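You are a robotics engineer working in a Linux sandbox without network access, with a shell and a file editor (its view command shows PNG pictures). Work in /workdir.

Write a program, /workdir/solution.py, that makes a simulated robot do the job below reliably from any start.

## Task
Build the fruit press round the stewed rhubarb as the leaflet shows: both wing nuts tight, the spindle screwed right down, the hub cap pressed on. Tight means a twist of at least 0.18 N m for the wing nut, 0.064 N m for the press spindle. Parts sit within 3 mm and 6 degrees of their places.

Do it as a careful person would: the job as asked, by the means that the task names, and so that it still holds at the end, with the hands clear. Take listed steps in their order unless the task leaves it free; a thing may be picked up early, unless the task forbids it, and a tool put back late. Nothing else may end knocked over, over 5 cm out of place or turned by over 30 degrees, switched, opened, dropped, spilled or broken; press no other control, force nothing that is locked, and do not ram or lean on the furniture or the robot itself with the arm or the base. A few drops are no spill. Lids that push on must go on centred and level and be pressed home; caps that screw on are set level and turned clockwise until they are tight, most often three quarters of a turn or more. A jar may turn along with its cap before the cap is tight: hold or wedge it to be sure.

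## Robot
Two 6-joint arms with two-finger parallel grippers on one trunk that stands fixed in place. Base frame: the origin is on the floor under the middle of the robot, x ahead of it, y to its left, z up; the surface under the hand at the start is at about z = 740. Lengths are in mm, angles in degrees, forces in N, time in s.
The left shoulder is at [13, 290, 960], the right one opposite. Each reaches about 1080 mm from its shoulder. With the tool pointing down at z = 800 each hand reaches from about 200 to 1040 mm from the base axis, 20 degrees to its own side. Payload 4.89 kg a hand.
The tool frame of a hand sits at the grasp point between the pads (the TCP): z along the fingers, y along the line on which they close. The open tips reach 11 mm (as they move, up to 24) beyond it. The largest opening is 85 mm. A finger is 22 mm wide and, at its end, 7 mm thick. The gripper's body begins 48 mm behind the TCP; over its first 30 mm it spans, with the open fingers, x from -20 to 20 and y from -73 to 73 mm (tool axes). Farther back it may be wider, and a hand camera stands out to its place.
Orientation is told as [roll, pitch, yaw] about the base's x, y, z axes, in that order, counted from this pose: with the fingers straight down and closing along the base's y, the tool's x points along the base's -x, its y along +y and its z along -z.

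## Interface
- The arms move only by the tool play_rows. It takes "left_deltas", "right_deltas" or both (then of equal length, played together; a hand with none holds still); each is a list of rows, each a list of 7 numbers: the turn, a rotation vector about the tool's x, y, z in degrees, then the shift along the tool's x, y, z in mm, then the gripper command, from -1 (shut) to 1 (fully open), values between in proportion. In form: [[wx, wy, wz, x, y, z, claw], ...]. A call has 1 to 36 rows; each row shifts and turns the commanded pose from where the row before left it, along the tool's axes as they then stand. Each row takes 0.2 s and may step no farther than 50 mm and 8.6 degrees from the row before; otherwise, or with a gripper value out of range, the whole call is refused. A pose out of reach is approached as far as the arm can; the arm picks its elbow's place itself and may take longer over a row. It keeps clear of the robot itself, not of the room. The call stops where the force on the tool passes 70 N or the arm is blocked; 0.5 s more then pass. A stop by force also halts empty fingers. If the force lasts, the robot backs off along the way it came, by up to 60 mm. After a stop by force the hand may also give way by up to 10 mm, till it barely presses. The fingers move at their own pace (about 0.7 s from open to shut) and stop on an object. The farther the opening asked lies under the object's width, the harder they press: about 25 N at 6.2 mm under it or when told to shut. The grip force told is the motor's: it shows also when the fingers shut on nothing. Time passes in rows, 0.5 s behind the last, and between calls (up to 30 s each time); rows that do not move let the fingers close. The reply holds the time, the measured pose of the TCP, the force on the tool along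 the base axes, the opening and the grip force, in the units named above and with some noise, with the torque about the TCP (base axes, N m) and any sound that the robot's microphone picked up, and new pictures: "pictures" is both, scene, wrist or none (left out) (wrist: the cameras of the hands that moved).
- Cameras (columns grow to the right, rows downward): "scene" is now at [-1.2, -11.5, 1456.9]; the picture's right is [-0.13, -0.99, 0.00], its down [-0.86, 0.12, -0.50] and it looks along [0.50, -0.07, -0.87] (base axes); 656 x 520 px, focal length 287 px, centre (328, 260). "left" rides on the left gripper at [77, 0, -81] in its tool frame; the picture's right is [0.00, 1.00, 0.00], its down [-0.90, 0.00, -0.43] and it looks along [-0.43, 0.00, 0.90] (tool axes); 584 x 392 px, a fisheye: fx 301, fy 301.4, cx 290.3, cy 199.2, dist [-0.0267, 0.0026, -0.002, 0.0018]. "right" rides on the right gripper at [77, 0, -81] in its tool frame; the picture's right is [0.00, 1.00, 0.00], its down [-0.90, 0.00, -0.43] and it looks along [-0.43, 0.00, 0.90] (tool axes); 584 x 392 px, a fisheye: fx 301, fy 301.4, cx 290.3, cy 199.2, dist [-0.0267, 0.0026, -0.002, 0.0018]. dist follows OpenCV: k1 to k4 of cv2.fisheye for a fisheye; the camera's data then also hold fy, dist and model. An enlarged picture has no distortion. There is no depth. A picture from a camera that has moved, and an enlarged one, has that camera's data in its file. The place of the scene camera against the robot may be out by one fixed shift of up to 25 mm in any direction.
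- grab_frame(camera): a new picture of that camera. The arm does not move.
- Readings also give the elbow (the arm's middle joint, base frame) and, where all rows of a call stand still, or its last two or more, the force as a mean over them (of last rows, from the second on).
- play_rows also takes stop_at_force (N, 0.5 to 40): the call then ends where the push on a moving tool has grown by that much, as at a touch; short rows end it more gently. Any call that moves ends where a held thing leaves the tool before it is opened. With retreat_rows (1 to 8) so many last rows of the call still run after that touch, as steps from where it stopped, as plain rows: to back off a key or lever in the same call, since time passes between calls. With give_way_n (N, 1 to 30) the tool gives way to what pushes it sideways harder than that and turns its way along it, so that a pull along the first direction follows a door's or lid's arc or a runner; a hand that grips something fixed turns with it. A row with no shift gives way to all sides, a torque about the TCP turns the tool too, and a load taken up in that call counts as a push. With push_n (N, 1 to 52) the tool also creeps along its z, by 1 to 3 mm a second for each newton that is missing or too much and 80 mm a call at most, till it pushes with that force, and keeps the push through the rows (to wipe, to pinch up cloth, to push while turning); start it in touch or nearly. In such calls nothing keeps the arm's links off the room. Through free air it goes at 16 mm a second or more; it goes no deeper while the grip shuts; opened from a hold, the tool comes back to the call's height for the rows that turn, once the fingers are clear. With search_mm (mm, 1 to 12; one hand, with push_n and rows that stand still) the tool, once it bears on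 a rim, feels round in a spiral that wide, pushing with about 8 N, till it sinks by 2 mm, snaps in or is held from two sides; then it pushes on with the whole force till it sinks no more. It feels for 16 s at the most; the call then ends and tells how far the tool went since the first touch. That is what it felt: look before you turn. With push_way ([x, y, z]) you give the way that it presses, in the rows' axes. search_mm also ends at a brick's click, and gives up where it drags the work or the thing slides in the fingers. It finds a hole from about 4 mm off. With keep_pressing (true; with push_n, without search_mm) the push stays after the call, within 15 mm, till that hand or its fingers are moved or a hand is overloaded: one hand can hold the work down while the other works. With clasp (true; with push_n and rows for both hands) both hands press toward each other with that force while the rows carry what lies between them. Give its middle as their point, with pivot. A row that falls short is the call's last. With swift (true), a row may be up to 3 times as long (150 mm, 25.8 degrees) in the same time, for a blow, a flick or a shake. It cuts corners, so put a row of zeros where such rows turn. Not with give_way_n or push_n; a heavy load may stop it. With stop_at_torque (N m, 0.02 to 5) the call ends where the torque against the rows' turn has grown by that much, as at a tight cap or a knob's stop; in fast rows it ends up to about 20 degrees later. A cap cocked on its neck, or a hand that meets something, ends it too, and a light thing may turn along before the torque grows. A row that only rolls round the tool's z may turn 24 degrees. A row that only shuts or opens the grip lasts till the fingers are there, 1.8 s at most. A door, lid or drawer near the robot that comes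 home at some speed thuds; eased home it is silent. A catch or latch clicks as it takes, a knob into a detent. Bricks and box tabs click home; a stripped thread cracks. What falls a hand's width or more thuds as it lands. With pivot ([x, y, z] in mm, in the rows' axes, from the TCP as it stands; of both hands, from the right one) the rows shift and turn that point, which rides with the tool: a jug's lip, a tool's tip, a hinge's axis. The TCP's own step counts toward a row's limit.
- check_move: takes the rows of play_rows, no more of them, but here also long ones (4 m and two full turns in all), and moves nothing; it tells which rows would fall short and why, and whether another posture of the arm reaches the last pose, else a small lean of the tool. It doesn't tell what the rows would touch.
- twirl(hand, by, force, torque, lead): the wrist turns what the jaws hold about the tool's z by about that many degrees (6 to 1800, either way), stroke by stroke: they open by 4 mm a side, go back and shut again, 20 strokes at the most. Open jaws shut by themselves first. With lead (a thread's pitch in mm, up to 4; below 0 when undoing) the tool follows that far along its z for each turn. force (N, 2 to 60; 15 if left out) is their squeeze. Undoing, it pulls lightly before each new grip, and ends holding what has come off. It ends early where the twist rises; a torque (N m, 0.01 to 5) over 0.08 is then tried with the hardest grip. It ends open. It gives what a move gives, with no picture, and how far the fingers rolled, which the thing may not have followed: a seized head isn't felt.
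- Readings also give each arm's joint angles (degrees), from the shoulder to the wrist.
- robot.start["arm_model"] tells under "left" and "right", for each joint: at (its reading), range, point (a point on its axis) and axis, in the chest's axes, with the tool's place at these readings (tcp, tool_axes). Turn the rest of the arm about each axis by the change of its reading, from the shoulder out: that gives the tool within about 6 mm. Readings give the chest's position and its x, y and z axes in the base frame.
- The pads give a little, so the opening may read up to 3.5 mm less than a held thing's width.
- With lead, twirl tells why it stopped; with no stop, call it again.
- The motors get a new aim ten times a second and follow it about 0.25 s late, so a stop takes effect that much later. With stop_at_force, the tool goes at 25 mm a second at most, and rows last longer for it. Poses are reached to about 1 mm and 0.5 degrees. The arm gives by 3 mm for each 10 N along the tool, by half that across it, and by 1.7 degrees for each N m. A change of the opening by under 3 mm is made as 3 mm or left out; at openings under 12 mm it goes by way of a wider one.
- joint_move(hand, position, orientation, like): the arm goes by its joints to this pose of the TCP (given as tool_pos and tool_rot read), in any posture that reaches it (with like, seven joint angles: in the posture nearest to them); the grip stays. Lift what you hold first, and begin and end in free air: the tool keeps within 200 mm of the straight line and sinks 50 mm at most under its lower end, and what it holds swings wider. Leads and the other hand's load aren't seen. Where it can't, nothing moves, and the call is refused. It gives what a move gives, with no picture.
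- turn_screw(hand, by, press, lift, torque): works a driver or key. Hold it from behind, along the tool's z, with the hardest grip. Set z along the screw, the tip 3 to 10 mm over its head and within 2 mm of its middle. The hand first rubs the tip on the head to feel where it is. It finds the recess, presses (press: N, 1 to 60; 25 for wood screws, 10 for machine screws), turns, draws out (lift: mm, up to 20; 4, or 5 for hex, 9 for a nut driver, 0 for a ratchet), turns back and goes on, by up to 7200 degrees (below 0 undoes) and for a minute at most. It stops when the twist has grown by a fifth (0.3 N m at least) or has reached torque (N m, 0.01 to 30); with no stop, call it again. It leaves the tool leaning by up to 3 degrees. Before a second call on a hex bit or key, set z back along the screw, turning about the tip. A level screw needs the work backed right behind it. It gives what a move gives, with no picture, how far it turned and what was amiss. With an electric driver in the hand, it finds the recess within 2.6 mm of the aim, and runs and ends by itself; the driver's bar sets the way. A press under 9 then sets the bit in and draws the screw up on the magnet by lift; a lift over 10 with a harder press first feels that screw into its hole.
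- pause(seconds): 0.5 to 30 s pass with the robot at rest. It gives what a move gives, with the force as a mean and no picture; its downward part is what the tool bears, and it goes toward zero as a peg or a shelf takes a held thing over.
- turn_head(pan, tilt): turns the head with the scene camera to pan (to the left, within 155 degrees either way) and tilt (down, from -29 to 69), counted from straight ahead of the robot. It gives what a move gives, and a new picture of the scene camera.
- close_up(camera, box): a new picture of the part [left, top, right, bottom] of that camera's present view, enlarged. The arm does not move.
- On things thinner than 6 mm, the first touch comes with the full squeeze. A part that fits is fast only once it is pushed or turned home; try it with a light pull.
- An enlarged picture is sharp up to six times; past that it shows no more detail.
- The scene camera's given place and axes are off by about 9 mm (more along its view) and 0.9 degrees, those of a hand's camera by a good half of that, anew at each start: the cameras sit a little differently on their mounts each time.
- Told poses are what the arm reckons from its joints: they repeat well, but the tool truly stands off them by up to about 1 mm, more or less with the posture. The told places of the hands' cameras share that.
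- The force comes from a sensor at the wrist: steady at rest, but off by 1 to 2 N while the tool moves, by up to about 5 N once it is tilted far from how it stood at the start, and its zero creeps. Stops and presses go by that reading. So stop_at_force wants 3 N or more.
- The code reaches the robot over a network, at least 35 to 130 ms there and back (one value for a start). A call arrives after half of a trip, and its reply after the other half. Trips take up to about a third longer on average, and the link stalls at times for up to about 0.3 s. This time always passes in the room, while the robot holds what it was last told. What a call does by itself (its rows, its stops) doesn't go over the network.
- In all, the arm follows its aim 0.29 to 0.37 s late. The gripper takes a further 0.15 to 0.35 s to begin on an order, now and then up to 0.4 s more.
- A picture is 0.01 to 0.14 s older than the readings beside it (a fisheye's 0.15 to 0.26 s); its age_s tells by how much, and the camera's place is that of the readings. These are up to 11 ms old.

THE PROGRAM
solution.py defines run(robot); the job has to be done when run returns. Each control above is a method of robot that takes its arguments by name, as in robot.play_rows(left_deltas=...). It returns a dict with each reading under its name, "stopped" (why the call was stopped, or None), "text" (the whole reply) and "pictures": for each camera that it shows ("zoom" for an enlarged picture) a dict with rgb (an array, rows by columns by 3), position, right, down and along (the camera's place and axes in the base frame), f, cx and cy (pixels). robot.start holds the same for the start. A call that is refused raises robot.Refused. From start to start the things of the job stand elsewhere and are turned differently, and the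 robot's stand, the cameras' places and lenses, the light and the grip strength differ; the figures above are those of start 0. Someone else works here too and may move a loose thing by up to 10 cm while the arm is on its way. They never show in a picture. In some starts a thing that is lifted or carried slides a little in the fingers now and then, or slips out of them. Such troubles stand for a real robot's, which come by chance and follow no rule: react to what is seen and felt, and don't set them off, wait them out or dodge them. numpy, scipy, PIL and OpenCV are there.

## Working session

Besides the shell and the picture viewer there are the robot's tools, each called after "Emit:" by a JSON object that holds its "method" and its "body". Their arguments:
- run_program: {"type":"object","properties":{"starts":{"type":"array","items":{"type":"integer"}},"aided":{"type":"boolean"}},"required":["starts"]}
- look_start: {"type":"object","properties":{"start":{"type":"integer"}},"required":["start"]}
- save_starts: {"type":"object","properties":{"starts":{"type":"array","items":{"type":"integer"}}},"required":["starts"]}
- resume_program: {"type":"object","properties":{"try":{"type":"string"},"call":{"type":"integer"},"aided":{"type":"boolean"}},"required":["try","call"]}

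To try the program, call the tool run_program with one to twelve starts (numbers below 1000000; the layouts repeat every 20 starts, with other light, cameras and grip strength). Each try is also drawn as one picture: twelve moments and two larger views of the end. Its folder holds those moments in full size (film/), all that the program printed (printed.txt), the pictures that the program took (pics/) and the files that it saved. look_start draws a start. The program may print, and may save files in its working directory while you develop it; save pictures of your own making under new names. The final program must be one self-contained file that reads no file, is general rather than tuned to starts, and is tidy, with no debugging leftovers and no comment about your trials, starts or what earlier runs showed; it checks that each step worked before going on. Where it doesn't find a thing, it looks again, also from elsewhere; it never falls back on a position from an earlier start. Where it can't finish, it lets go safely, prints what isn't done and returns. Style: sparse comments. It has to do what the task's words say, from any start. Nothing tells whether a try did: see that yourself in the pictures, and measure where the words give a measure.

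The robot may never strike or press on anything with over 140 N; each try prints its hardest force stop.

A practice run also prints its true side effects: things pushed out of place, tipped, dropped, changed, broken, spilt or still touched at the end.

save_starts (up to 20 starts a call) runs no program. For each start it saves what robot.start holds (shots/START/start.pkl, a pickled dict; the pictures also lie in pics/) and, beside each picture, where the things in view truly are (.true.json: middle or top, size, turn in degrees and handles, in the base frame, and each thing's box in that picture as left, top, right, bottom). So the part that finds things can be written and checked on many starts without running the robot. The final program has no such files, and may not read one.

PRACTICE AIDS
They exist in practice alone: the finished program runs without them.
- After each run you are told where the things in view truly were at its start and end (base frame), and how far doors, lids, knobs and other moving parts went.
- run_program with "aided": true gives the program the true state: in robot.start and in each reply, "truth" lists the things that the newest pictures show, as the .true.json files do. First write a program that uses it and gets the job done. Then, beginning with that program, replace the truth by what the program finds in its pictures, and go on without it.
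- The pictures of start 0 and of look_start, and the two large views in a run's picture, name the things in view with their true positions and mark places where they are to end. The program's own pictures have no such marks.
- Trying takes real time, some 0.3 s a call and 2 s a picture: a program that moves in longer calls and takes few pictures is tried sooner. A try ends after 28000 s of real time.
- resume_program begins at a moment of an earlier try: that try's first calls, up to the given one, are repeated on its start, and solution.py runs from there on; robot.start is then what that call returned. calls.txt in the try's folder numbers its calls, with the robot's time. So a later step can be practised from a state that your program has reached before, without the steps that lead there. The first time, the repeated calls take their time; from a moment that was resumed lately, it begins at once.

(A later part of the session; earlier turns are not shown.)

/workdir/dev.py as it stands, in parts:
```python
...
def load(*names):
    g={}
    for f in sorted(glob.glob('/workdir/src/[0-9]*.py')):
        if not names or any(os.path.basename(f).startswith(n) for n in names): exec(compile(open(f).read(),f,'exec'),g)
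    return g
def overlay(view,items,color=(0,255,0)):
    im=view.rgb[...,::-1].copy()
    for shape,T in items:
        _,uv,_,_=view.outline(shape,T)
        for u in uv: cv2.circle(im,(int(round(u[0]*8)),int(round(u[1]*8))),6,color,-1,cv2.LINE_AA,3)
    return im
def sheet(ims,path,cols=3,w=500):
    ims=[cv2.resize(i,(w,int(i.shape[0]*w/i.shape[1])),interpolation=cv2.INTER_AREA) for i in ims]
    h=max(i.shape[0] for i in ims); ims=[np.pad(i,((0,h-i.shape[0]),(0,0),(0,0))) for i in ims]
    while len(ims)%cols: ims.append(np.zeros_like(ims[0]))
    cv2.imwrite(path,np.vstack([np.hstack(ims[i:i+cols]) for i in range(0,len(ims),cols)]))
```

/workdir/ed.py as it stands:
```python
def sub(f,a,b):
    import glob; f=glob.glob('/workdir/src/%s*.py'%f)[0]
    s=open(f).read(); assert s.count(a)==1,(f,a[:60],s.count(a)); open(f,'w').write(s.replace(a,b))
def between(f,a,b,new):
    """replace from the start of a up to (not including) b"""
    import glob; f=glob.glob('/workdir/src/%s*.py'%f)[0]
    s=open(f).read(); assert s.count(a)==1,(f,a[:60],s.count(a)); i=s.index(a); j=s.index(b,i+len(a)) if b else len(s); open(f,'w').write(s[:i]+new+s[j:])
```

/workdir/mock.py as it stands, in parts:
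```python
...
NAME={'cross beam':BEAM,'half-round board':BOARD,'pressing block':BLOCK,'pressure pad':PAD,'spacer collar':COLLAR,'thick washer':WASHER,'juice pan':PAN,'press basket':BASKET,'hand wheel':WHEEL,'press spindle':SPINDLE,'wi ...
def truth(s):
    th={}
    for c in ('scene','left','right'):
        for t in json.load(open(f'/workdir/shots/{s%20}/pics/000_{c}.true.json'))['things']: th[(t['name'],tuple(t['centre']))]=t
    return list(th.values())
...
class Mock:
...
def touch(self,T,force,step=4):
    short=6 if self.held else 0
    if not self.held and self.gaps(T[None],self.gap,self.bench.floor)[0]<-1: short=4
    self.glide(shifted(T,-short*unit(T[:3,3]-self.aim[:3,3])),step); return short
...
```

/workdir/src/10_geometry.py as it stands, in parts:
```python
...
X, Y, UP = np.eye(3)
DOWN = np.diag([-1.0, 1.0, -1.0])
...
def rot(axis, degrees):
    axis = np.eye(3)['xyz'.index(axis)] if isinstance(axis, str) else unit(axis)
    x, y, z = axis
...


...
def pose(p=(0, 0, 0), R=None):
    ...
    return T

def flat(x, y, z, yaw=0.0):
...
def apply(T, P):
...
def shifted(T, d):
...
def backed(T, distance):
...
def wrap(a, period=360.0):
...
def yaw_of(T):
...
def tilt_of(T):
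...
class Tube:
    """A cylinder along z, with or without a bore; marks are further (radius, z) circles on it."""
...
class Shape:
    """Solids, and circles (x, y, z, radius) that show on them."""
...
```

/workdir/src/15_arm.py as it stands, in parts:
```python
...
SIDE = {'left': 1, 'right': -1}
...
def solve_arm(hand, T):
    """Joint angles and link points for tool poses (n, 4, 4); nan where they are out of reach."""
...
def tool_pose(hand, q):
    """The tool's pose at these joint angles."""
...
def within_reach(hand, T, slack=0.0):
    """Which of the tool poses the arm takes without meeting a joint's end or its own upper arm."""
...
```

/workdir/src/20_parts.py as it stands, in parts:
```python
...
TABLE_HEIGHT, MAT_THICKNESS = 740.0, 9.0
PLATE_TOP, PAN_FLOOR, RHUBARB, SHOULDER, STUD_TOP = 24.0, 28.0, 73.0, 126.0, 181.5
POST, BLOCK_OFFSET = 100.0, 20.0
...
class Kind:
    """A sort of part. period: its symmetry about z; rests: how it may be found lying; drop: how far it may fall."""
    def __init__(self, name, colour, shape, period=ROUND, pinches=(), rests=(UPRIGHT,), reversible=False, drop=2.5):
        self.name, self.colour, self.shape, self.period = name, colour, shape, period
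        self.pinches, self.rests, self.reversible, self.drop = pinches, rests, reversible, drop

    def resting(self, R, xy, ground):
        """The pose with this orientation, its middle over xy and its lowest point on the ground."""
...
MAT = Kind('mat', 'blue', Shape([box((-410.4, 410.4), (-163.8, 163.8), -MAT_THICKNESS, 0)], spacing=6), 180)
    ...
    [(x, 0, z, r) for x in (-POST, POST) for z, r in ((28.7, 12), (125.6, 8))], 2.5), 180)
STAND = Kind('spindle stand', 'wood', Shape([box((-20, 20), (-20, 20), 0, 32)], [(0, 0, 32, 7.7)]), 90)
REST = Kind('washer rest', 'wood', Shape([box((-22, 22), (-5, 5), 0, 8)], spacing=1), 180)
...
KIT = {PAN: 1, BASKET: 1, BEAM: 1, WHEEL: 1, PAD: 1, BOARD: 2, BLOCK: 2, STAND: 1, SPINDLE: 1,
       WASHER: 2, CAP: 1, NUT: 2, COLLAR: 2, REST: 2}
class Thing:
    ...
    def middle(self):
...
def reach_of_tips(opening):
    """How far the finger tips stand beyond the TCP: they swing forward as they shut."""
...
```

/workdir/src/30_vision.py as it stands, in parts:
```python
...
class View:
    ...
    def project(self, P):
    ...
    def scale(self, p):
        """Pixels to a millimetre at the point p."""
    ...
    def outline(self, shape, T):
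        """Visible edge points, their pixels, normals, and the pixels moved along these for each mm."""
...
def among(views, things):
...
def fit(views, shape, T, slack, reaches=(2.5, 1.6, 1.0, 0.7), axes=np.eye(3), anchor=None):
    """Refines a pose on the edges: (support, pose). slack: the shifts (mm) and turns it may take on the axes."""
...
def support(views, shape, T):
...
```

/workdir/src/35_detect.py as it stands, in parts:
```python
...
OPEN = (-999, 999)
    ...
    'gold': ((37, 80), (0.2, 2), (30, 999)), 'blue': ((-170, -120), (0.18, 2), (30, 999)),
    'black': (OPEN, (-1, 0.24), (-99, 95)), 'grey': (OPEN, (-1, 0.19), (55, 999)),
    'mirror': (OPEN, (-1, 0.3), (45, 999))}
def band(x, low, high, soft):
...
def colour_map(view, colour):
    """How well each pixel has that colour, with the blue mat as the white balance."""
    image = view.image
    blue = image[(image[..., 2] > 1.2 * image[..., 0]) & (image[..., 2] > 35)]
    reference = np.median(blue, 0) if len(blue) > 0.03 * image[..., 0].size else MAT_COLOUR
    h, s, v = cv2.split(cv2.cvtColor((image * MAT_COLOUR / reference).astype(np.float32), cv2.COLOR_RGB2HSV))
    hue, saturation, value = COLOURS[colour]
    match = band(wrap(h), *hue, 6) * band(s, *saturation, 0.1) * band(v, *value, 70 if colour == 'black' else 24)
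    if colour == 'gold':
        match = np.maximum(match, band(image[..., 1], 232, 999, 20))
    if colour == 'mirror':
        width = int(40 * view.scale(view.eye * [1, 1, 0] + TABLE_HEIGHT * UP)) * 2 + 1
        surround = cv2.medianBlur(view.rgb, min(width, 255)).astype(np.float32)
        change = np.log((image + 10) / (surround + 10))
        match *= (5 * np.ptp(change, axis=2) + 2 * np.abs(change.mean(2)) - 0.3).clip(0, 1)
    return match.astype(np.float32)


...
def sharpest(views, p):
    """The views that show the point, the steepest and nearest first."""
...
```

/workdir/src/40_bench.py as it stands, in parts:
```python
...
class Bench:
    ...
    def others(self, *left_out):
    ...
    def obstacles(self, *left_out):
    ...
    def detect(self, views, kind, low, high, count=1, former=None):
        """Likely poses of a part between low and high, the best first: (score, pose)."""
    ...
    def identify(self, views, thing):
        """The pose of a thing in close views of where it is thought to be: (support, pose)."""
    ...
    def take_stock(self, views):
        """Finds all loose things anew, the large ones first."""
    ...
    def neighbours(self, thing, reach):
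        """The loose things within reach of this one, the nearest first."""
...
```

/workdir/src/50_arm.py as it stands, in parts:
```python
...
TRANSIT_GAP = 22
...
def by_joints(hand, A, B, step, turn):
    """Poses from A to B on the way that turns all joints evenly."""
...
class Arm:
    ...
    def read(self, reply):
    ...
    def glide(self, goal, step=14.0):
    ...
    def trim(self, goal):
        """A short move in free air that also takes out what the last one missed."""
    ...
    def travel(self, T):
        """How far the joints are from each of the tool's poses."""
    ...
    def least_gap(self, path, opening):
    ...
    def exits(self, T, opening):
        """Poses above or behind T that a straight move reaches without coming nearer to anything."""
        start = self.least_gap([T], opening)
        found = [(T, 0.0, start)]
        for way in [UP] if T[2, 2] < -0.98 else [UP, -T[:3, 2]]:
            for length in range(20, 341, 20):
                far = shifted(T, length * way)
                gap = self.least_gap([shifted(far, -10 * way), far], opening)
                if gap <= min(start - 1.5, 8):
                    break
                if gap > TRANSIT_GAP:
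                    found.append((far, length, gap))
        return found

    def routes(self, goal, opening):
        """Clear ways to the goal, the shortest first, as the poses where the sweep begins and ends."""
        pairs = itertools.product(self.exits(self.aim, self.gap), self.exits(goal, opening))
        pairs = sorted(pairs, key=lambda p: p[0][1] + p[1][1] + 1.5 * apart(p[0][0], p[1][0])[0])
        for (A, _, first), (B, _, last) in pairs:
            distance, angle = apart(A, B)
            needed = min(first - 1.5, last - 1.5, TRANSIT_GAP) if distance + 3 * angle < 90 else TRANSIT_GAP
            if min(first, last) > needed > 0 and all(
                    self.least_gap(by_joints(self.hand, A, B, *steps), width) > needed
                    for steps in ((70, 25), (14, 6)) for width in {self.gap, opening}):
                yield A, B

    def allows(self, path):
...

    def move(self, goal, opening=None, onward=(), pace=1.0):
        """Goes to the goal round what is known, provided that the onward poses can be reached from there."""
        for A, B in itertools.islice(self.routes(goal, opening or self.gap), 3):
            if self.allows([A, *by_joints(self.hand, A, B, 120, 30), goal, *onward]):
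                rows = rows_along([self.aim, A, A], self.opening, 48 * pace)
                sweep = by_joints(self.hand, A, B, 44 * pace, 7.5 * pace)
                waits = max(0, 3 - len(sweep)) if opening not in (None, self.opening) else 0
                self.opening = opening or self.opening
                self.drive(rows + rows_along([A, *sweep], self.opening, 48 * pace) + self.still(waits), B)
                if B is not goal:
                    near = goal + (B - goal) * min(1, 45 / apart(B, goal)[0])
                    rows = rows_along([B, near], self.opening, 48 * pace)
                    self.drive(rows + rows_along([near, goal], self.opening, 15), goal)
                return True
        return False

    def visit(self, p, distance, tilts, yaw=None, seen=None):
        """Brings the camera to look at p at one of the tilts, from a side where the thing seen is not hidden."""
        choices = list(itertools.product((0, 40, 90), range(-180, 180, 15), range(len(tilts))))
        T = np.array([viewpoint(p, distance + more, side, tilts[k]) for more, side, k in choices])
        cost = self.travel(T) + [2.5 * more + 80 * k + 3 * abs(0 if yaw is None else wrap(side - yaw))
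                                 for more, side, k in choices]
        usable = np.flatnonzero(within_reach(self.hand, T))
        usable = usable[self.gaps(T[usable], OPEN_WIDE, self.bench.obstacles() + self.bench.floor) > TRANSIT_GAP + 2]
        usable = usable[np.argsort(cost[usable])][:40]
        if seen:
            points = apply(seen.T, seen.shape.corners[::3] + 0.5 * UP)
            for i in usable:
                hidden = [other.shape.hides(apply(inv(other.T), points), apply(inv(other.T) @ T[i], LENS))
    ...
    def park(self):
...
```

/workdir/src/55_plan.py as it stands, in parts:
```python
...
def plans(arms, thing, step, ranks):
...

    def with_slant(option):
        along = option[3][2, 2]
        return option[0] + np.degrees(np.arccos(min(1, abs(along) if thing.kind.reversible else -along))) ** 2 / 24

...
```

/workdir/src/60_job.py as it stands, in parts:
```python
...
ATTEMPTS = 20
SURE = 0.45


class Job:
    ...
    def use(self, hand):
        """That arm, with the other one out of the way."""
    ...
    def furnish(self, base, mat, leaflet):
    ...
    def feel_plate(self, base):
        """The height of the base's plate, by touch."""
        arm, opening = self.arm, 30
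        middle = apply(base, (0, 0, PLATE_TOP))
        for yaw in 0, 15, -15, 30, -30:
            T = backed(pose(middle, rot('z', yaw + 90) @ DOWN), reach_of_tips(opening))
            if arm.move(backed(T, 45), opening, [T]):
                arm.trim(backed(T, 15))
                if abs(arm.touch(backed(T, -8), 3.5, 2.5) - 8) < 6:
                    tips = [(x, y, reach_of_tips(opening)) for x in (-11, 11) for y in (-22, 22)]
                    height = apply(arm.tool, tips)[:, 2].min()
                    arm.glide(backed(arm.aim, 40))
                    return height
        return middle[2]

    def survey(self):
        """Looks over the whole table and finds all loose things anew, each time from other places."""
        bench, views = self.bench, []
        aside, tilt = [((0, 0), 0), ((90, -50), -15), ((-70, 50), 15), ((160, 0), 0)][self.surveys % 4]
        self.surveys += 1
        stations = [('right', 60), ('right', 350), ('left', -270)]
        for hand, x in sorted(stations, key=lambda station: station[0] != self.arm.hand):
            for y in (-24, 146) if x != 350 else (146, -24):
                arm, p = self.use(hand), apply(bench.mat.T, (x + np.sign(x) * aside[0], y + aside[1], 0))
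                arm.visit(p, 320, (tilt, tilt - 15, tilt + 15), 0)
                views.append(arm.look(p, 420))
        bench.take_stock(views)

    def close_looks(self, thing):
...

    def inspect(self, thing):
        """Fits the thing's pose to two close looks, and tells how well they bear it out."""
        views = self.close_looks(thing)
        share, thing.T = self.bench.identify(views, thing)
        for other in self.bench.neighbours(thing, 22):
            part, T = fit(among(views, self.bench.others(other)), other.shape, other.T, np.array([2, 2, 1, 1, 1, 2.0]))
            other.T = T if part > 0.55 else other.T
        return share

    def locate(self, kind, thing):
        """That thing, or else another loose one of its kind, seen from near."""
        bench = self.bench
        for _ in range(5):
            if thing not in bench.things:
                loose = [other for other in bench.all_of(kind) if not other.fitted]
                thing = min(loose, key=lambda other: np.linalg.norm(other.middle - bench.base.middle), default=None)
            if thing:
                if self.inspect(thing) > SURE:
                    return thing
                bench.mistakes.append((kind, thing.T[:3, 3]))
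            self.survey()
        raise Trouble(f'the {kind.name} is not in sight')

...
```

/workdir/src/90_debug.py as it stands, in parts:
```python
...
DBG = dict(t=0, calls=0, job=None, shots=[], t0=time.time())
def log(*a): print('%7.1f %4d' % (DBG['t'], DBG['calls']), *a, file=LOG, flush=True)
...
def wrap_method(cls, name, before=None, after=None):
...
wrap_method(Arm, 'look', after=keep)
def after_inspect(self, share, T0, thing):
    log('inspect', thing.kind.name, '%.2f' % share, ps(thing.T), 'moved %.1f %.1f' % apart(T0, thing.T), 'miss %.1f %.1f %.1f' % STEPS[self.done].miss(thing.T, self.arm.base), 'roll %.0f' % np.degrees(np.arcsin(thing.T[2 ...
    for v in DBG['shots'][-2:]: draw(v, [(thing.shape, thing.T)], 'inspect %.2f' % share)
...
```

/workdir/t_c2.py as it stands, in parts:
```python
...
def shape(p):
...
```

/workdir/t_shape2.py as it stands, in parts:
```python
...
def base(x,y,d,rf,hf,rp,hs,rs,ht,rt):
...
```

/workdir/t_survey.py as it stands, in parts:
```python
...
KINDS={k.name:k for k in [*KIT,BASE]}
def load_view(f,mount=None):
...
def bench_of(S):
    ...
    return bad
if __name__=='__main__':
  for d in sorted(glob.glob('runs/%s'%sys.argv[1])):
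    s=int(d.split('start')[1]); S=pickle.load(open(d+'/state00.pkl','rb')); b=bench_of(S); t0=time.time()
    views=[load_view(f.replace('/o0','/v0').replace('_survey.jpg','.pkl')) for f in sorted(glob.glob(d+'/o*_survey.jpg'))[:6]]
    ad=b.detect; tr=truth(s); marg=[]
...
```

View /workdir/pics/m.png

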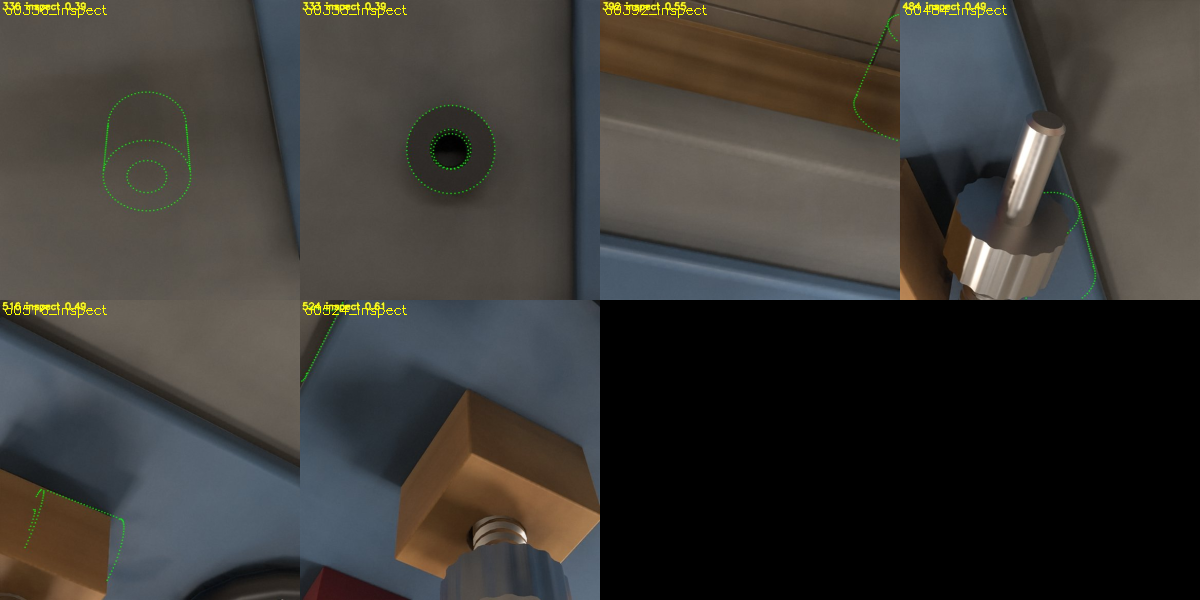

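```bash
cd /workdir && export OMP_NUM_THREADS=1 && python3 - <<'E'
import re,glob,collections
import numpy as np
D=collections.defaultdict(list); L=collections.defaultdict(list); H=collections.defaultdict(list)
for f in glob.glob('runs/019*/log.txt'):
    if '106' in f: continue
    k=None
    for l in open(f):
        m=re.match(r'\s*[\d.]+\s+(\d+) inspect (.*?) (-?\d\.\d\d) .*miss ([\d.]+)',l)
        if m: k=m[2]; D[k,float(m[4])<5].append(float(m[3]))
        m=re.match(r'\s*[\d.]+\s+(\d+) last look (\d\.\d\d)',l)
        if m: L[k].append(float(m[2]))
        m=re.match(r'\s*[\d.]+\s+(\d+) hold (\d\.\d\d)',l)
        if m: H[k].append(float(m[2]))
for k in L: print('%-17s loose'%k,sorted(D[k,False])[:4],'fitted',sorted(D[k,True])[:4],'last',sorted(L[k])[:3],'hold',sorted(H[k])[:3])
E
cat > t_resurvey.py <<'E'
"""t_resurvey.py RUNDIR kindword x y z [n]: rank of the true thing in each survey"""
from t_survey import *
d='runs/'+sys.argv[1]; kind=[k for k in KIT if k.name.split()[-1]==sys.argv[2]][0]; p=np.array(sys.argv[3:6],float)
S=pickle.load(open(d+'/state00.pkl','rb')); fs=sorted(glob.glob(d+'/o*_survey.jpg'))
for i in range(6,min(len(fs),6+6*int((sys.argv+['4'])[6])),6):
    views=[load_view(f.replace('/o0','/v0').replace('/o1','/v1').replace('_survey.jpg','.pkl')) for f in fs[i:i+6]]
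    b=bench_of(S); v=views[0]; b.mat.T=v.d['mat']; b.things=[]
    for n,T,fitted in v.d['things']: b.things.append(Thing(KINDS[n],T)); b.things[-1].fitted=fitted
    b.base=b.things[0]; ad=b.detect
    def adopt(views,k,*a):
        found=ad(views,k,*a)
        if k is kind: print(views[0].call,[('%.2f'%sc,'%.2f'%support(sharpest(views,T[:3,3])[:3] or views,k.shape,T),int(np.linalg.norm(apply(T,k.shape.middle)-p))) for sc,T in found[:9]],len(found),'nearest',min(int(np.linalg.norm(apply(T,k.shape.middle)-p)) for _,T in found))
        return found
    b.detect=adopt; b.take_stock(views)
    if i==6: sheet([overlay(v,[(t.shape,t.T) for t in b.things]) for v in sharpest(among(views,[]),p)[:2]]+[np.repeat((colour_map(v,kind.colour)*255).astype(np.uint8)[...,None],3,2) for v in sharpest(views,p)[:2]],'pics/m.png',2,584)
E
python3 t_resurvey.py 019_start106 collar 583 -461 752 4
```

```text
juice pan         loose [0.65, 0.67, 0.7, 0.71] fitted [0.7, 0.7, 0.71, 0.72] last [0.06, 0.5, 0.58] hold [0.52, 0.54, 0.58]
basket            loose [0.7, 0.71, 0.75, 0.76] fitted [0.69, 0.74, 0.75, 0.75] last [0.61, 0.62, 0.65] hold [0.44, 0.7, 0.72]
half-round board  loose [0.8, 0.84, 0.85, 0.88] fitted [0.88, 0.88, 0.89, 0.91] last [0.82, 0.86, 0.86] hold [0.62, 0.76, 0.76]
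pressing block    loose [0.72, 0.77, 0.82, 0.84] fitted [0.75, 0.76, 0.79, 0.81] last [0.75, 0.77, 0.79] hold [0.73, 0.75, 0.78]
pressure pad      loose [0.73, 0.75, 0.81, 0.82] fitted [0.83, 0.84, 0.86, 0.87] last [0.58, 0.62, 0.63] hold [0.76, 0.78, 0.82]
spacer collar     loose [0.13, 0.89, 0.93, 0.93] fitted [0.89, 0.93, 0.93, 0.94] last [0.91, 0.94, 0.94] hold [0.8, 0.81, 0.85]
cross beam        loose [0.86, 0.9, 0.92, 0.92] fitted [0.86, 0.87, 0.87, 0.89] last [0.9, 0.91, 0.93] hold [0.87, 0.88, 0.89]
washer            loose [0.96, 0.97, 0.97, 0.98] fitted [0.96, 0.96, 0.96, 0.96] last [0.94, 0.94, 0.95] hold [0.9, 0.9, 0.9]
wing nut          loose [0.74, 0.78, 0.79, 0.83] fitted [0.87, 0.87, 0.88, 0.89] last [0.58, 0.7, 0.74] hold [0.73, 0.76, 0.87]
spindle           loose [0.68, 0.71, 0.71, 0.74] fitted [0.83, 0.86, 0.86, 0.87] last [0.64, 0.66, 0.67] hold [0.56, 0.6, 0.62]
hand wheel        loose [0.78, 0.87, 0.88, 0.89] fitted [0.88, 0.89, 0.89, 0.9] last [0.8, 0.83, 0.83] hold [0.74, 0.8, 0.83]
hub cap           loose [0.71, 0.73, 0.92, 0.93] fitted [0.88, 0.92, 0.92, 0.93] last [0.74, 0.85, 0.93] hold [0.75, 0.83, 0.86]
339 [('0.30', '0.59', 344), ('0.26', '0.56', 344), ('0.23', '0.44', 352), ('0.23', '0.40', 90), ('0.22', '0.38', 88), ('0.21', '0.38', 80), ('0.20', '0.39', 435), ('0.16', '0.39', 436), ('0.16', '0.33', 812)] 23 nearest 80
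367 [('0.38', '0.39', 369), ('0.30', '0.50', 736), ('0.29', '0.40', 353), ('0.29', '0.36', 371), ('0.25', '0.34', 353), ('0.21', '0.47', 611), ('0.20', '0.37', 612), ('0.19', '0.48', 735), ('0.15', '0.34', 350)] 22 nearest 337
405 [('0.41', '0.67', 853), ('0.36', '0.59', 336), ('0.35', '0.58', 853), ('0.34', '0.43', 884), ('0.30', '0.41', 878), ('0.28', '0.51', 337), ('0.26', '0.34', 462), ('0.25', '0.33', 472), ('0.22', '0.30', 402)] 19 nearest 336
432 [('0.37', '0.64', 94), ('0.32', '0.68', 88), ('0.25', '0.35', 782), ('0.24', '0.47', 311), ('0.24', '0.45', 481), ('0.22', '0.32', 557), ('0.21', '0.28', 776), ('0.19', '0.30', 484), ('0.19', '0.30', 484)] 28 nearest 88
```

View /workdir/pics/m.png

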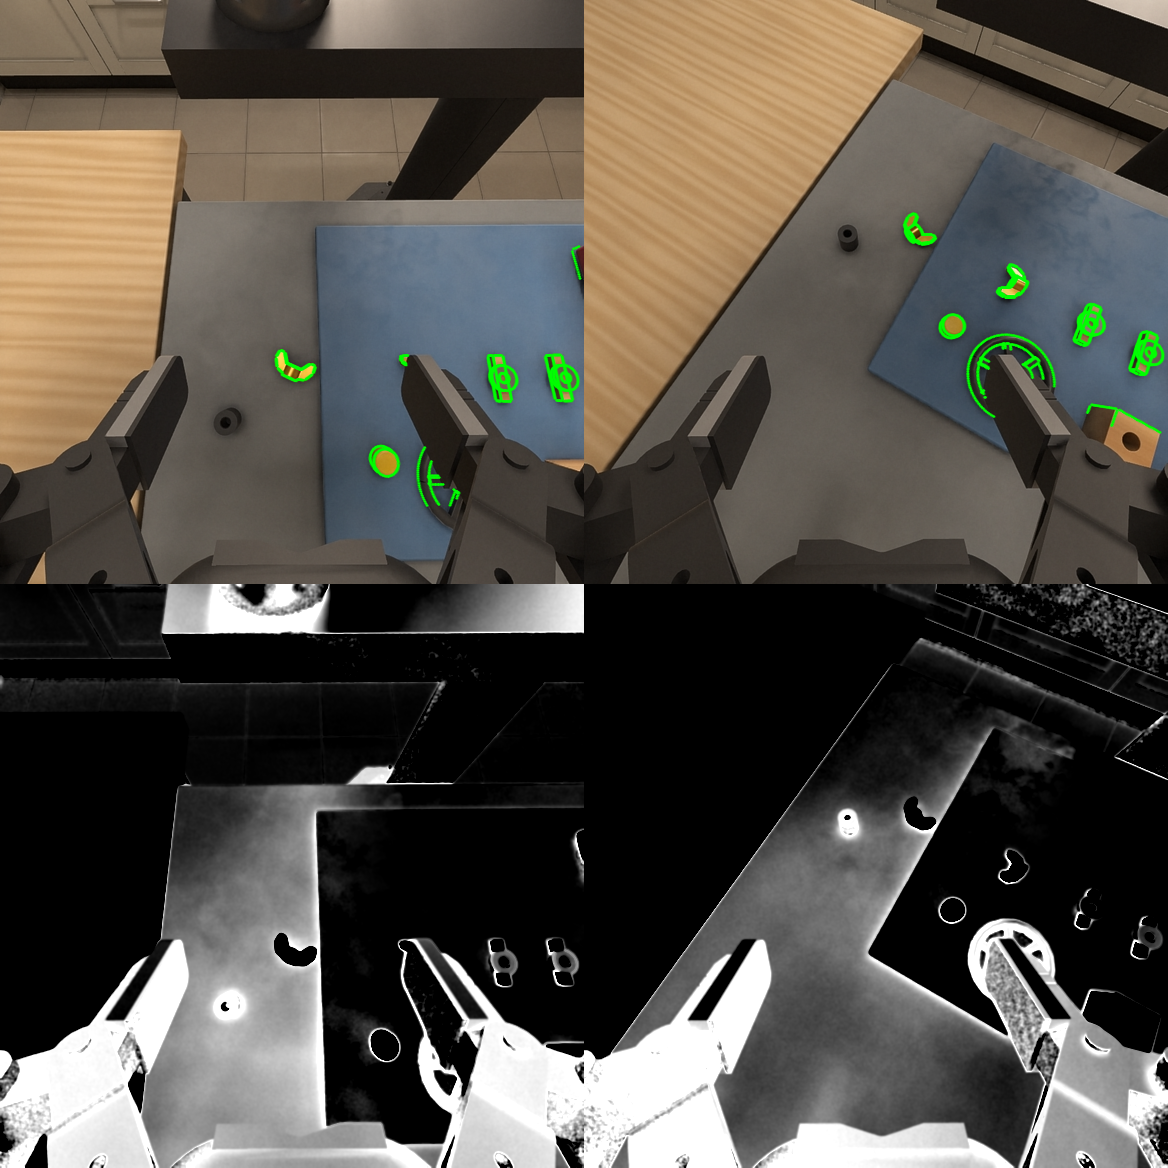

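```bash
cd /workdir && export OMP_NUM_THREADS=1 && cat > t_stuck.py <<'E'
from t_survey import *
def job_at(d,f=None):
    S=pickle.load(open(d+'/state00.pkl','rb')); v=load_view(f or sorted(glob.glob(d+'/v*.pkl'))[-1]); m=Mock(int(d.split('start')[1])%20); job=m.job=Job(m); b=job.bench
    job.furnish(S['things'][0][1],v.d['mat'],S['room'][1]); b.unseen=[]; b.things=[]
    for n,T,fitted in v.d['things']: b.things.append(Thing(KINDS[n],T)); b.things[-1].fitted=fitted
    b.base=b.things[0]
    for a in job.arms.values(): a.base=b.base.T
    return m,job
def put_arm(m,job,hand,p,rpy,gap):
    a=job.arms[hand]; m.T[hand]=a.aim=a.tool=pose(p,Rotation.from_euler('xyz',rpy,degrees=True).as_matrix()@DOWN); a.gap=a.opening=m.gap[hand]=gap; job.arm=a; return a
if __name__=='__main__':
    m,job=job_at('runs/019_start107'); a=put_arm(m,job,'left',[444.0,-358.1,807.1],[0.3,-26.1,-149.1],26.7)
    print(solve_arm('left',a.aim[None])[0]); print([(l,round(g)) for _,l,g in a.exits(a.aim,27)])
    for way in (UP,-a.aim[:3,2]): print([(l,round(a.least_gap([shifted(a.aim,l*way)],27),1) ) for l in range(0,200,20)])
    home=pose((380,700,1100),rot('z',45)@DOWN); print(solve_arm('left',home[None])[0])
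    for A,l,_ in a.exits(a.aim,27)[1::4]:
        print(l,[round(float(np.nan_to_num(a.least_gap([T],27),neginf=-99))) for T in by_joints('left',A,home,120,30)])
E
python3 t_stuck.py 2>&1 | cut -c1-300
```

```text
[[  47.77   63.42   43.9   102.15   64.38 -102.44]]
[(0.0, 32), (20, 40), (40, 50), (60, 50), (80, 50), (100, 50), (120, 50), (140, 50), (160, 50), (180, 50), (200, 50), (220, 50), (20, 38), (40, 50), (60, 50), (80, 50), (100, 50), (120, 50), (140, 50), (160, 50), (180, 50), (200, 50), (220, 50)]
[(0, np.float64(32.1)), (20, np.float64(44.3)), (40, np.float64(50.0)), (60, np.float64(50.0)), (80, np.float64(50.0)), (100, np.float64(50.0)), (120, np.float64(50.0)), (140, np.float64(50.0)), (160, np.float64(50.0)), (180, np.float64(50.0))]
[(0, np.float64(32.1)), (20, np.float64(42.3)), (40, np.float64(50.0)), (60, np.float64(50.0)), (80, np.float64(50.0)), (100, np.float64(50.0)), (120, np.float64(50.0)), (140, np.float64(50.0)), (160, np.float64(50.0)), (180, np.float64(50.0))]
[[-59.56 -11.81 106.79  94.98  90.   -14.56]]
20 [45, 31, 22, -1, -17, -18, -6, 15, 42, 50, 50, 50, 50, 50, 50]
100 [50, 50, 33, 4, -11, -11, 1, 21, 48, 50, 50, 50, 50, 50, 50]
180 [50, 50, 33, 3, -12, -12, 0, 20, 47, 50, 50, 50, 50, 50, 50]
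40 [45, 33, 22, -6, -20, -19, -6, 16, 44, 50, 50, 50, 50, 50, 50]
120 [50, 39, 2, -19, -25, -15, 7, 34, 50, 50, 50, 50, 50, 50]
200 [50, 17, -18, -36, -38, -26, -1, 29, 50, 50, 50, 50, 50, 50]
```

```bash
cd /workdir && export OMP_NUM_THREADS=1 && python3 - <<'E'
from ed import *
between('50',"    def routes(self, goal, opening):","        pairs = sorted(",'''    def routes(self, start, goal, opening):
        """Clear ways to the goal, the shortest first, as the poses where the sweep begins and ends."""
        pairs = itertools.product(self.exits(start, self.gap), self.exits(goal, opening))
''')
sub('50',"""                if gap > TRANSIT_GAP:
                    found.append""","""                if gap > TRANSIT_GAP and (length <= 100 or length % 60 == 40):
                    found.append""")
between('50',"    def move(self, goal, opening=None","            if self.allows(",'''    def move(self, goal, opening=None, onward=(), pace=1.0):
        """Goes to the goal round what is known, provided that the onward poses can be reached from there."""
        width = opening or self.gap
        if self.least_gap([goal], width) < -1:
            return False
        self.back_out()
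        if not any(self.routes(self.aim, goal, width)):
            for hub in self.hubs():
                if any(self.routes(hub, goal, width)) and self.sweep(hub, None, (), pace):
                    break
        return self.sweep(goal, opening, onward, pace)

    def back_out(self):
        """Feels its way out where the hand is hemmed in."""
        for way in -self.aim[:3, 2], UP, UP:
            if self.exits(self.aim, self.gap)[-1][2] <= TRANSIT_GAP:
                self.aim = self.tool
                self.touch(shifted(self.aim, 40 * way), 10)

    def hubs(self):
        """High poses to go by where there is no direct way, the nearest first."""
        s, (pan, *_, roll) = SIDE[self.hand], solve_arm(self.hand, self.aim[None])[0][0]
        pans = sorted((-40, 0, 35, 65), key=lambda other: abs(other - pan))
        return [tool_pose(self.hand, (other, 2, 88, 90, 90, np.clip(roll, -160, 160))) for other in pans]

    def sweep(self, goal, opening, onward, pace):
        for A, B in itertools.islice(self.routes(self.aim, goal, opening or self.gap), 3):
''')
sub('50',"        s, (pan, *_, roll) = SIDE[self.hand], solve_arm(self.hand, self.aim[None])[0][0]\n","        pan, *_, roll = solve_arm(self.hand, self.aim[None])[0][0]\n")
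between('60',"        for yaw in 0, 15, -15, 30, -30:","    def survey(self):",'''        choices = np.array([backed(pose(middle, rot('z', a) @ DOWN), reach_of_tips(opening)) for a in range(0, 360, 15)])
        gaps = np.min([arm.gaps(backed(choices, back), opening, [Thing(POSTS, base)]) for back in (0, 25, 50)], 0)
        cost = np.where(within_reach(arm.hand, choices) & (gaps > 12), arm.travel(choices) - 5 * gaps, np.inf)
        for T in choices[np.argsort(cost)[:min(np.isfinite(cost).sum(), 3)]]:
            if arm.move(backed(T, 45), opening, [T]):
                arm.trim(backed(T, 15))
                short = arm.touch(backed(T, -8), 3.5, 2.5)
                tips = apply(arm.tool, [(x, y, reach_of_tips(opening)) for x in (-11, 11) for y in (-22, 22)])
                arm.glide(backed(T, 45))
                if abs(short - 8) < 6:
                    return tips[:, 2].min()
        return middle[2]

''')
sub('20',"STAND = Kind(","POSTS = Kind('posts', None, Shape([Tube(8, 0, STUD_TOP, xy=(x, 0)) for x in (-POST, POST)]))\nSTAND = Kind(")
sub('55',"def with_slant(option):\n        along = option[3][2, 2]\n        return option[0] + np.degrees(np.arccos(min(1, abs(along) if thing.kind.reversible else -along))) ** 2 / 24",
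 "def with_slant(option):\n        slant = 180 - tilt_of(option[3])\n        return option[0] + (min(slant, 180 - slant) if thing.kind.reversible else slant) ** 2 / 24")
# sureness
sub('20',"        self.pinches, self.rests, self.reversible, self.drop = pinches, rests, reversible, drop\n","        self.pinches, self.rests, self.reversible, self.drop = pinches, rests, reversible, drop\n        self.sure = 0.64 if shape.reach < 28 else 0.52\n")
between('60',"    def inspect(self, thing):","    def locate(",'''    def inspect(self, thing):
        """Fits the thing's pose to two close looks, and tells whether they bear it out."""
        for _ in range(2):
            views, expected = self.close_looks(thing), thing.middle
            share, thing.T = self.bench.identify(views, thing)
            if share < 0.3 or np.linalg.norm(thing.middle - expected) < (22 if share > 0.8 else 8):
                break
        for other in self.bench.neighbours(thing, 22):
            part, T = fit(among(views, self.bench.others(other)), other.shape, other.T, np.array([2, 2, 1, 1, 1, 2.0]))
            other.T = T if part > 0.55 else other.T
        return share > thing.kind.sure

''')
s=open('src/60_job.py').read(); s=s.replace(") > SURE",")").replace("SURE = 0.45\n",""); open('src/60_job.py','w').write(s)
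sub('90',"def after_inspect(self, share, T0, thing):\n","wrap_method(Bench, 'identify', after=lambda s, r, c, *a: DBG.update(share=r[0]))\nwrap_method(Arm, 'hubs', lambda s: log('- HUBS'))\ndef after_inspect(self, ok, T0, thing):\n    share = DBG['share']\n")
between('35',"    match = band(wrap(h)","    return match.astype",'''    match = band(wrap(h), *hue, 6) * band(s, *saturation, 0.1) * band(v, *value, 24)
    if colour == 'gold':
        match = np.maximum(match, band(image[..., 1], 232, 999, 20))
    if colour in ('mirror', 'black'):
        width = int((40 if colour == 'mirror' else 60) * view.scale(view.eye * [1, 1, 0] + TABLE_HEIGHT * UP)) * 2 + 1
        surround = cv2.medianBlur(view.rgb, min(width, 255)).astype(np.float32)
        change = np.log((image + 10) / (surround + 10))
        if colour == 'mirror':
            match *= (5 * np.ptp(change, axis=2) + 2 * np.abs(change.mean(2)) - 0.3).clip(0, 1)
        else:
            match *= (-4 * change[..., 2] - 0.3).clip(0, 1)
''')
sub('35',"'black': (OPEN, (-1, 0.24), (-99, 95))","'black': (OPEN, (-1, 0.27), (-99, 120))")
E
grep -n "SURE" src/*; python3 - <<'E'
import sys; sys.path.insert(0,'/workdir')
from t_stuck import *
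for s in (1,-1):
  for pan in (-40,0,35,65): T=tool_pose('left' if s>0 else 'right',(pan,2,88,90,90,0)); print(T[:3,3].round(),round(tilt_of(T)),within_reach('left' if s>0 else 'right',T[None]),end=' ')
print()
m,job=job_at('runs/019_start107'); a=put_arm(m,job,'left',[444.0,-358.1,807.1],[0.3,-26.1,-149.1],26.7); t=time.time(); a.park(); print(a.aim[:3,3],m.calls,time.time()-t)
m,job=job_at('runs/019_start107'); job.bench.things=[job.bench.base]; a=put_arm(m,job,'right',[341,-10,806],[0,0,89.8],30); t=time.time(); a.park(); print(a.aim[:3,3],m.calls,time.time()-t)
for h in SIDE: job.use(h); print(job.feel_plate(job.bench.base.T), yaw_of(job.arm.aim))
E
python3 t_resurvey.py 019_start106 collar 583 -461 752 4
```

```text
[ 534.  643. 1143.] 180 [ True] [ 567.  286. 1143.] 180 [ True] [ 398.   20. 1143.] 180 [ True] [ 153.  -96. 1143.] 180 [ True] [ 534. -643. 1143.] 180 [ True] [ 567. -286. 1143.] 180 [ True] [ 398.  -20. 1143.] 180 [ True] [ 153.   96. 1143.] 180 [ True] 
[ 380.  700. 1100.] 4 1.9564971923828125
[ 380. -700. 1100.] 2 0.1558091640472412
772.7519718826666 -150.0
772.7519718826666 149.99999999999997
339 [('0.53', '0.83', 1), ('0.52', '0.82', 1), ('0.32', '0.55', 344), ('0.27', '0.57', 4), ('0.26', '0.56', 344), ('0.20', '0.36', 342), ('0.20', '0.40', 361), ('0.18', '0.57', 7), ('0.18', '0.35', 357)] 23 nearest 1
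367 [('0.63', '0.80', 352), ('0.52', '0.84', 1), ('0.51', '0.83', 1), ('0.33', '0.51', 736), ('0.32', '0.36', 371), ('0.32', '0.40', 353), ('0.25', '0.35', 372), ('0.24', '0.35', 522), ('0.23', '0.36', 431)] 24 nearest 1
405 [('0.51', '0.85', 1), ('0.34', '0.59', 336), ('0.33', '0.42', 886), ('0.31', '0.51', 0), ('0.30', '0.39', 878), ('0.27', '0.51', 337), ('0.27', '0.33', 463), ('0.24', '0.30', 402), ('0.23', '0.28', 459)] 21 nearest 0
432 [('0.52', '0.82', 2), ('0.43', '0.60', 2), ('0.43', '0.83', 3), ('0.34', '0.47', 556), ('0.29', '0.42', 2), ('0.26', '0.45', 482), ('0.25', '0.45', 481), ('0.24', '0.47', 311), ('0.24', '0.34', 782)] 24 nearest 2
```

```bash
cd /workdir && export OMP_NUM_THREADS=1 && python3 - <<'E'
from ed import *
sub('50',"(-40, 0, 35, 65)","(-40, 0, 25, 45)")
E
mkdir -p states_bak && cp states/* states_bak/; (python3 t_survey.py '018*' > /tmp/s18.txt 2>&1 &) ; python3 t_survey.py '019_start1[01][0-8]' > /tmp/s19.txt 2>&1; python3 t_survey.py '019_start119' >> /tmp/s19.txt 2>&1; sleep 25; cut -c1-220 /tmp/s18.txt /tmp/s19.txt
```

```text
Still running in the background as job /tmp/bash_jobs.1000/ad90f6ae9980 (pid 9762).
```

```bash
cut -c1-220 /tmp/s18.txt /tmp/s19.txt
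```

```text
81 [] [] 61s
82 [] ['collar 0.52/0.34'] 60s
84 ['spacer collar off 331 at [ 223. -116.  750.]'] ['beam 0.61/0.52', 'washer 0.81/0.54', 'collar 0.33/0.60'] 55s
85 [] ['collar 0.52/0.41'] 57s
87 [] [] 60s
88 ['spacer collar off 90 at [ 407. -426.  752.]'] ['beam 0.72/0.46', 'collar 0.36/0.39'] 61s
90 [] ['collar 0.60/0.47'] 62s
92 [] ['beam 0.65/0.43', 'collar 0.53/0.49'] 57s
94 [] ['collar 0.59/0.57'] 56s
96 ['spacer collar off 136 at [ 239. -470.  751.]'] ['collar 0.43/0.57'] 60s
97 [] ['beam 0.78/0.49'] 56s
101 [] ['washer 0.75/0.63'] 57s
102 [] [] 63s
104 ['spacer collar off 355 at [224. -90. 752.]'] ['spindle 0.41/0.26', 'collar 0.34/0.49'] 60s
106 [] [] 63s
107 [] ['washer 0.83/0.52', 'collar 0.43/0.44'] 58s
110 [] ['collar 0.40/0.42'] 60s
111 [] ['rest 0.46/0.36'] 59s
112 [] ['collar 0.58/0.37', 'rest 0.47/0.33'] 61s
114 ['wing nut off 14 at [ 394. -528.  752.]'] ['nut 0.00/0.21'] 56s
116 [] ['collar 0.34/0.29'] 59s
119 [] ['collar 0.68/0.58'] 53s
```

```bash
cd /workdir && export OMP_NUM_THREADS=1 && cat > t_cand.py <<'E'
"""t_cand.py kindword RUNDIR... : crops of the best candidates of a kind (given the stored other things)"""
from t_survey import *
kind=[k for k in KIT if k.name.split()[-1]==sys.argv[1]][0]; tiles=[]
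for d in sys.argv[2:]:
    d='runs/'+d; s=int(d.split('start')[1]); S=pickle.load(open(d+'/state00.pkl','rb')); b=bench_of(S); b.unseen=[]; b.mat.T=flat(*b.mat.T[:2,3],749,yaw_of(b.mat.T))
    views=[load_view(f.replace('/o0','/v0').replace('_survey.jpg','.pkl')) for f in sorted(glob.glob(d+'/o*_survey.jpg'))[:6]]
    order=list(KIT)
    for n,T,_ in S['things'][1:]:
        if order.index(KINDS[n])<order.index(kind): b.things.append(Thing(KINDS[n],T))
    corners = apply(b.mat.T, MAT.shape.corners)[:, :2]; low, high = corners.min(0) - (60, 130), corners.max(0) + (90, 100)
    t0=time.time(); found=b.detect(among(views,b.obstacles()),kind,low,high,2); C=[x['centre'] for x in truth(s) if NAME[x['name']] is kind]; seen=[]
    for sc,T in found:
        p=apply(T,kind.shape.middle)
        if any(np.linalg.norm(p-q)<14 for q,_ in seen) or len(seen)>=4: continue
        e=min(np.linalg.norm(p-c) for c in C); vs=(sharpest(views,p) or views)[:3]; seen.append((p,'%s%.2f/%.2f'%('*' if e<9 else '',sc,support(vs,kind.shape,T))))
        for v in (vs*2)[:2]:
            u=v.project(p); im=cv2.getRectSubPix(v.rgb,(60,60),tuple(map(float,u))); im=cv2.resize((im*1.5).clip(0,255).astype(np.uint8),(150,150),interpolation=cv2.INTER_CUBIC)[...,::-1].copy()
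            for q in v.outline(kind.shape,T)[1][::3]: cv2.circle(im,tuple(int(x) for x in (q-u)*2.5+75),0,(0,255,0))
            cv2.putText(im,'%d %s'%(s,seen[-1][1]),(2,12),0,.45,(0,255,255),1); tiles.append(im)
    while len(tiles)%8: tiles.append(np.zeros_like(tiles[0]))
    print(s,[x for _,x in seen],'%.0fs'%(time.time()-t0),flush=True)
cv2.imwrite('pics/m.png',np.vstack([np.hstack(tiles[i:i+8]) for i in range(0,len(tiles),8)]))
E
python3 t_cand.py collar 018_start84 018_start88 018_start96 019_start110 019_start107 018_start94 019_start119
```

```text
84 ['*0.68/0.80', '0.61/0.47', '0.46/0.69', '0.31/0.44'] 4s
88 ['*0.64/0.78', '*0.36/0.49', '0.35/0.46', '0.34/0.69'] 4s
96 ['*0.74/0.83', '0.49/0.85', '0.44/0.71', '*0.43/0.62'] 4s
110 ['*0.67/0.82', '*0.63/0.78', '0.38/0.00', '0.37/0.21'] 5s
107 ['*0.71/0.80', '0.47/0.00', '*0.44/0.68', '0.39/0.36'] 5s
94 ['*0.72/0.79', '*0.60/0.72', '0.58/0.67', '0.45/0.62'] 5s
119 ['*0.71/0.72', '*0.66/0.77', '0.59/0.52', '0.53/0.00'] 5s
```

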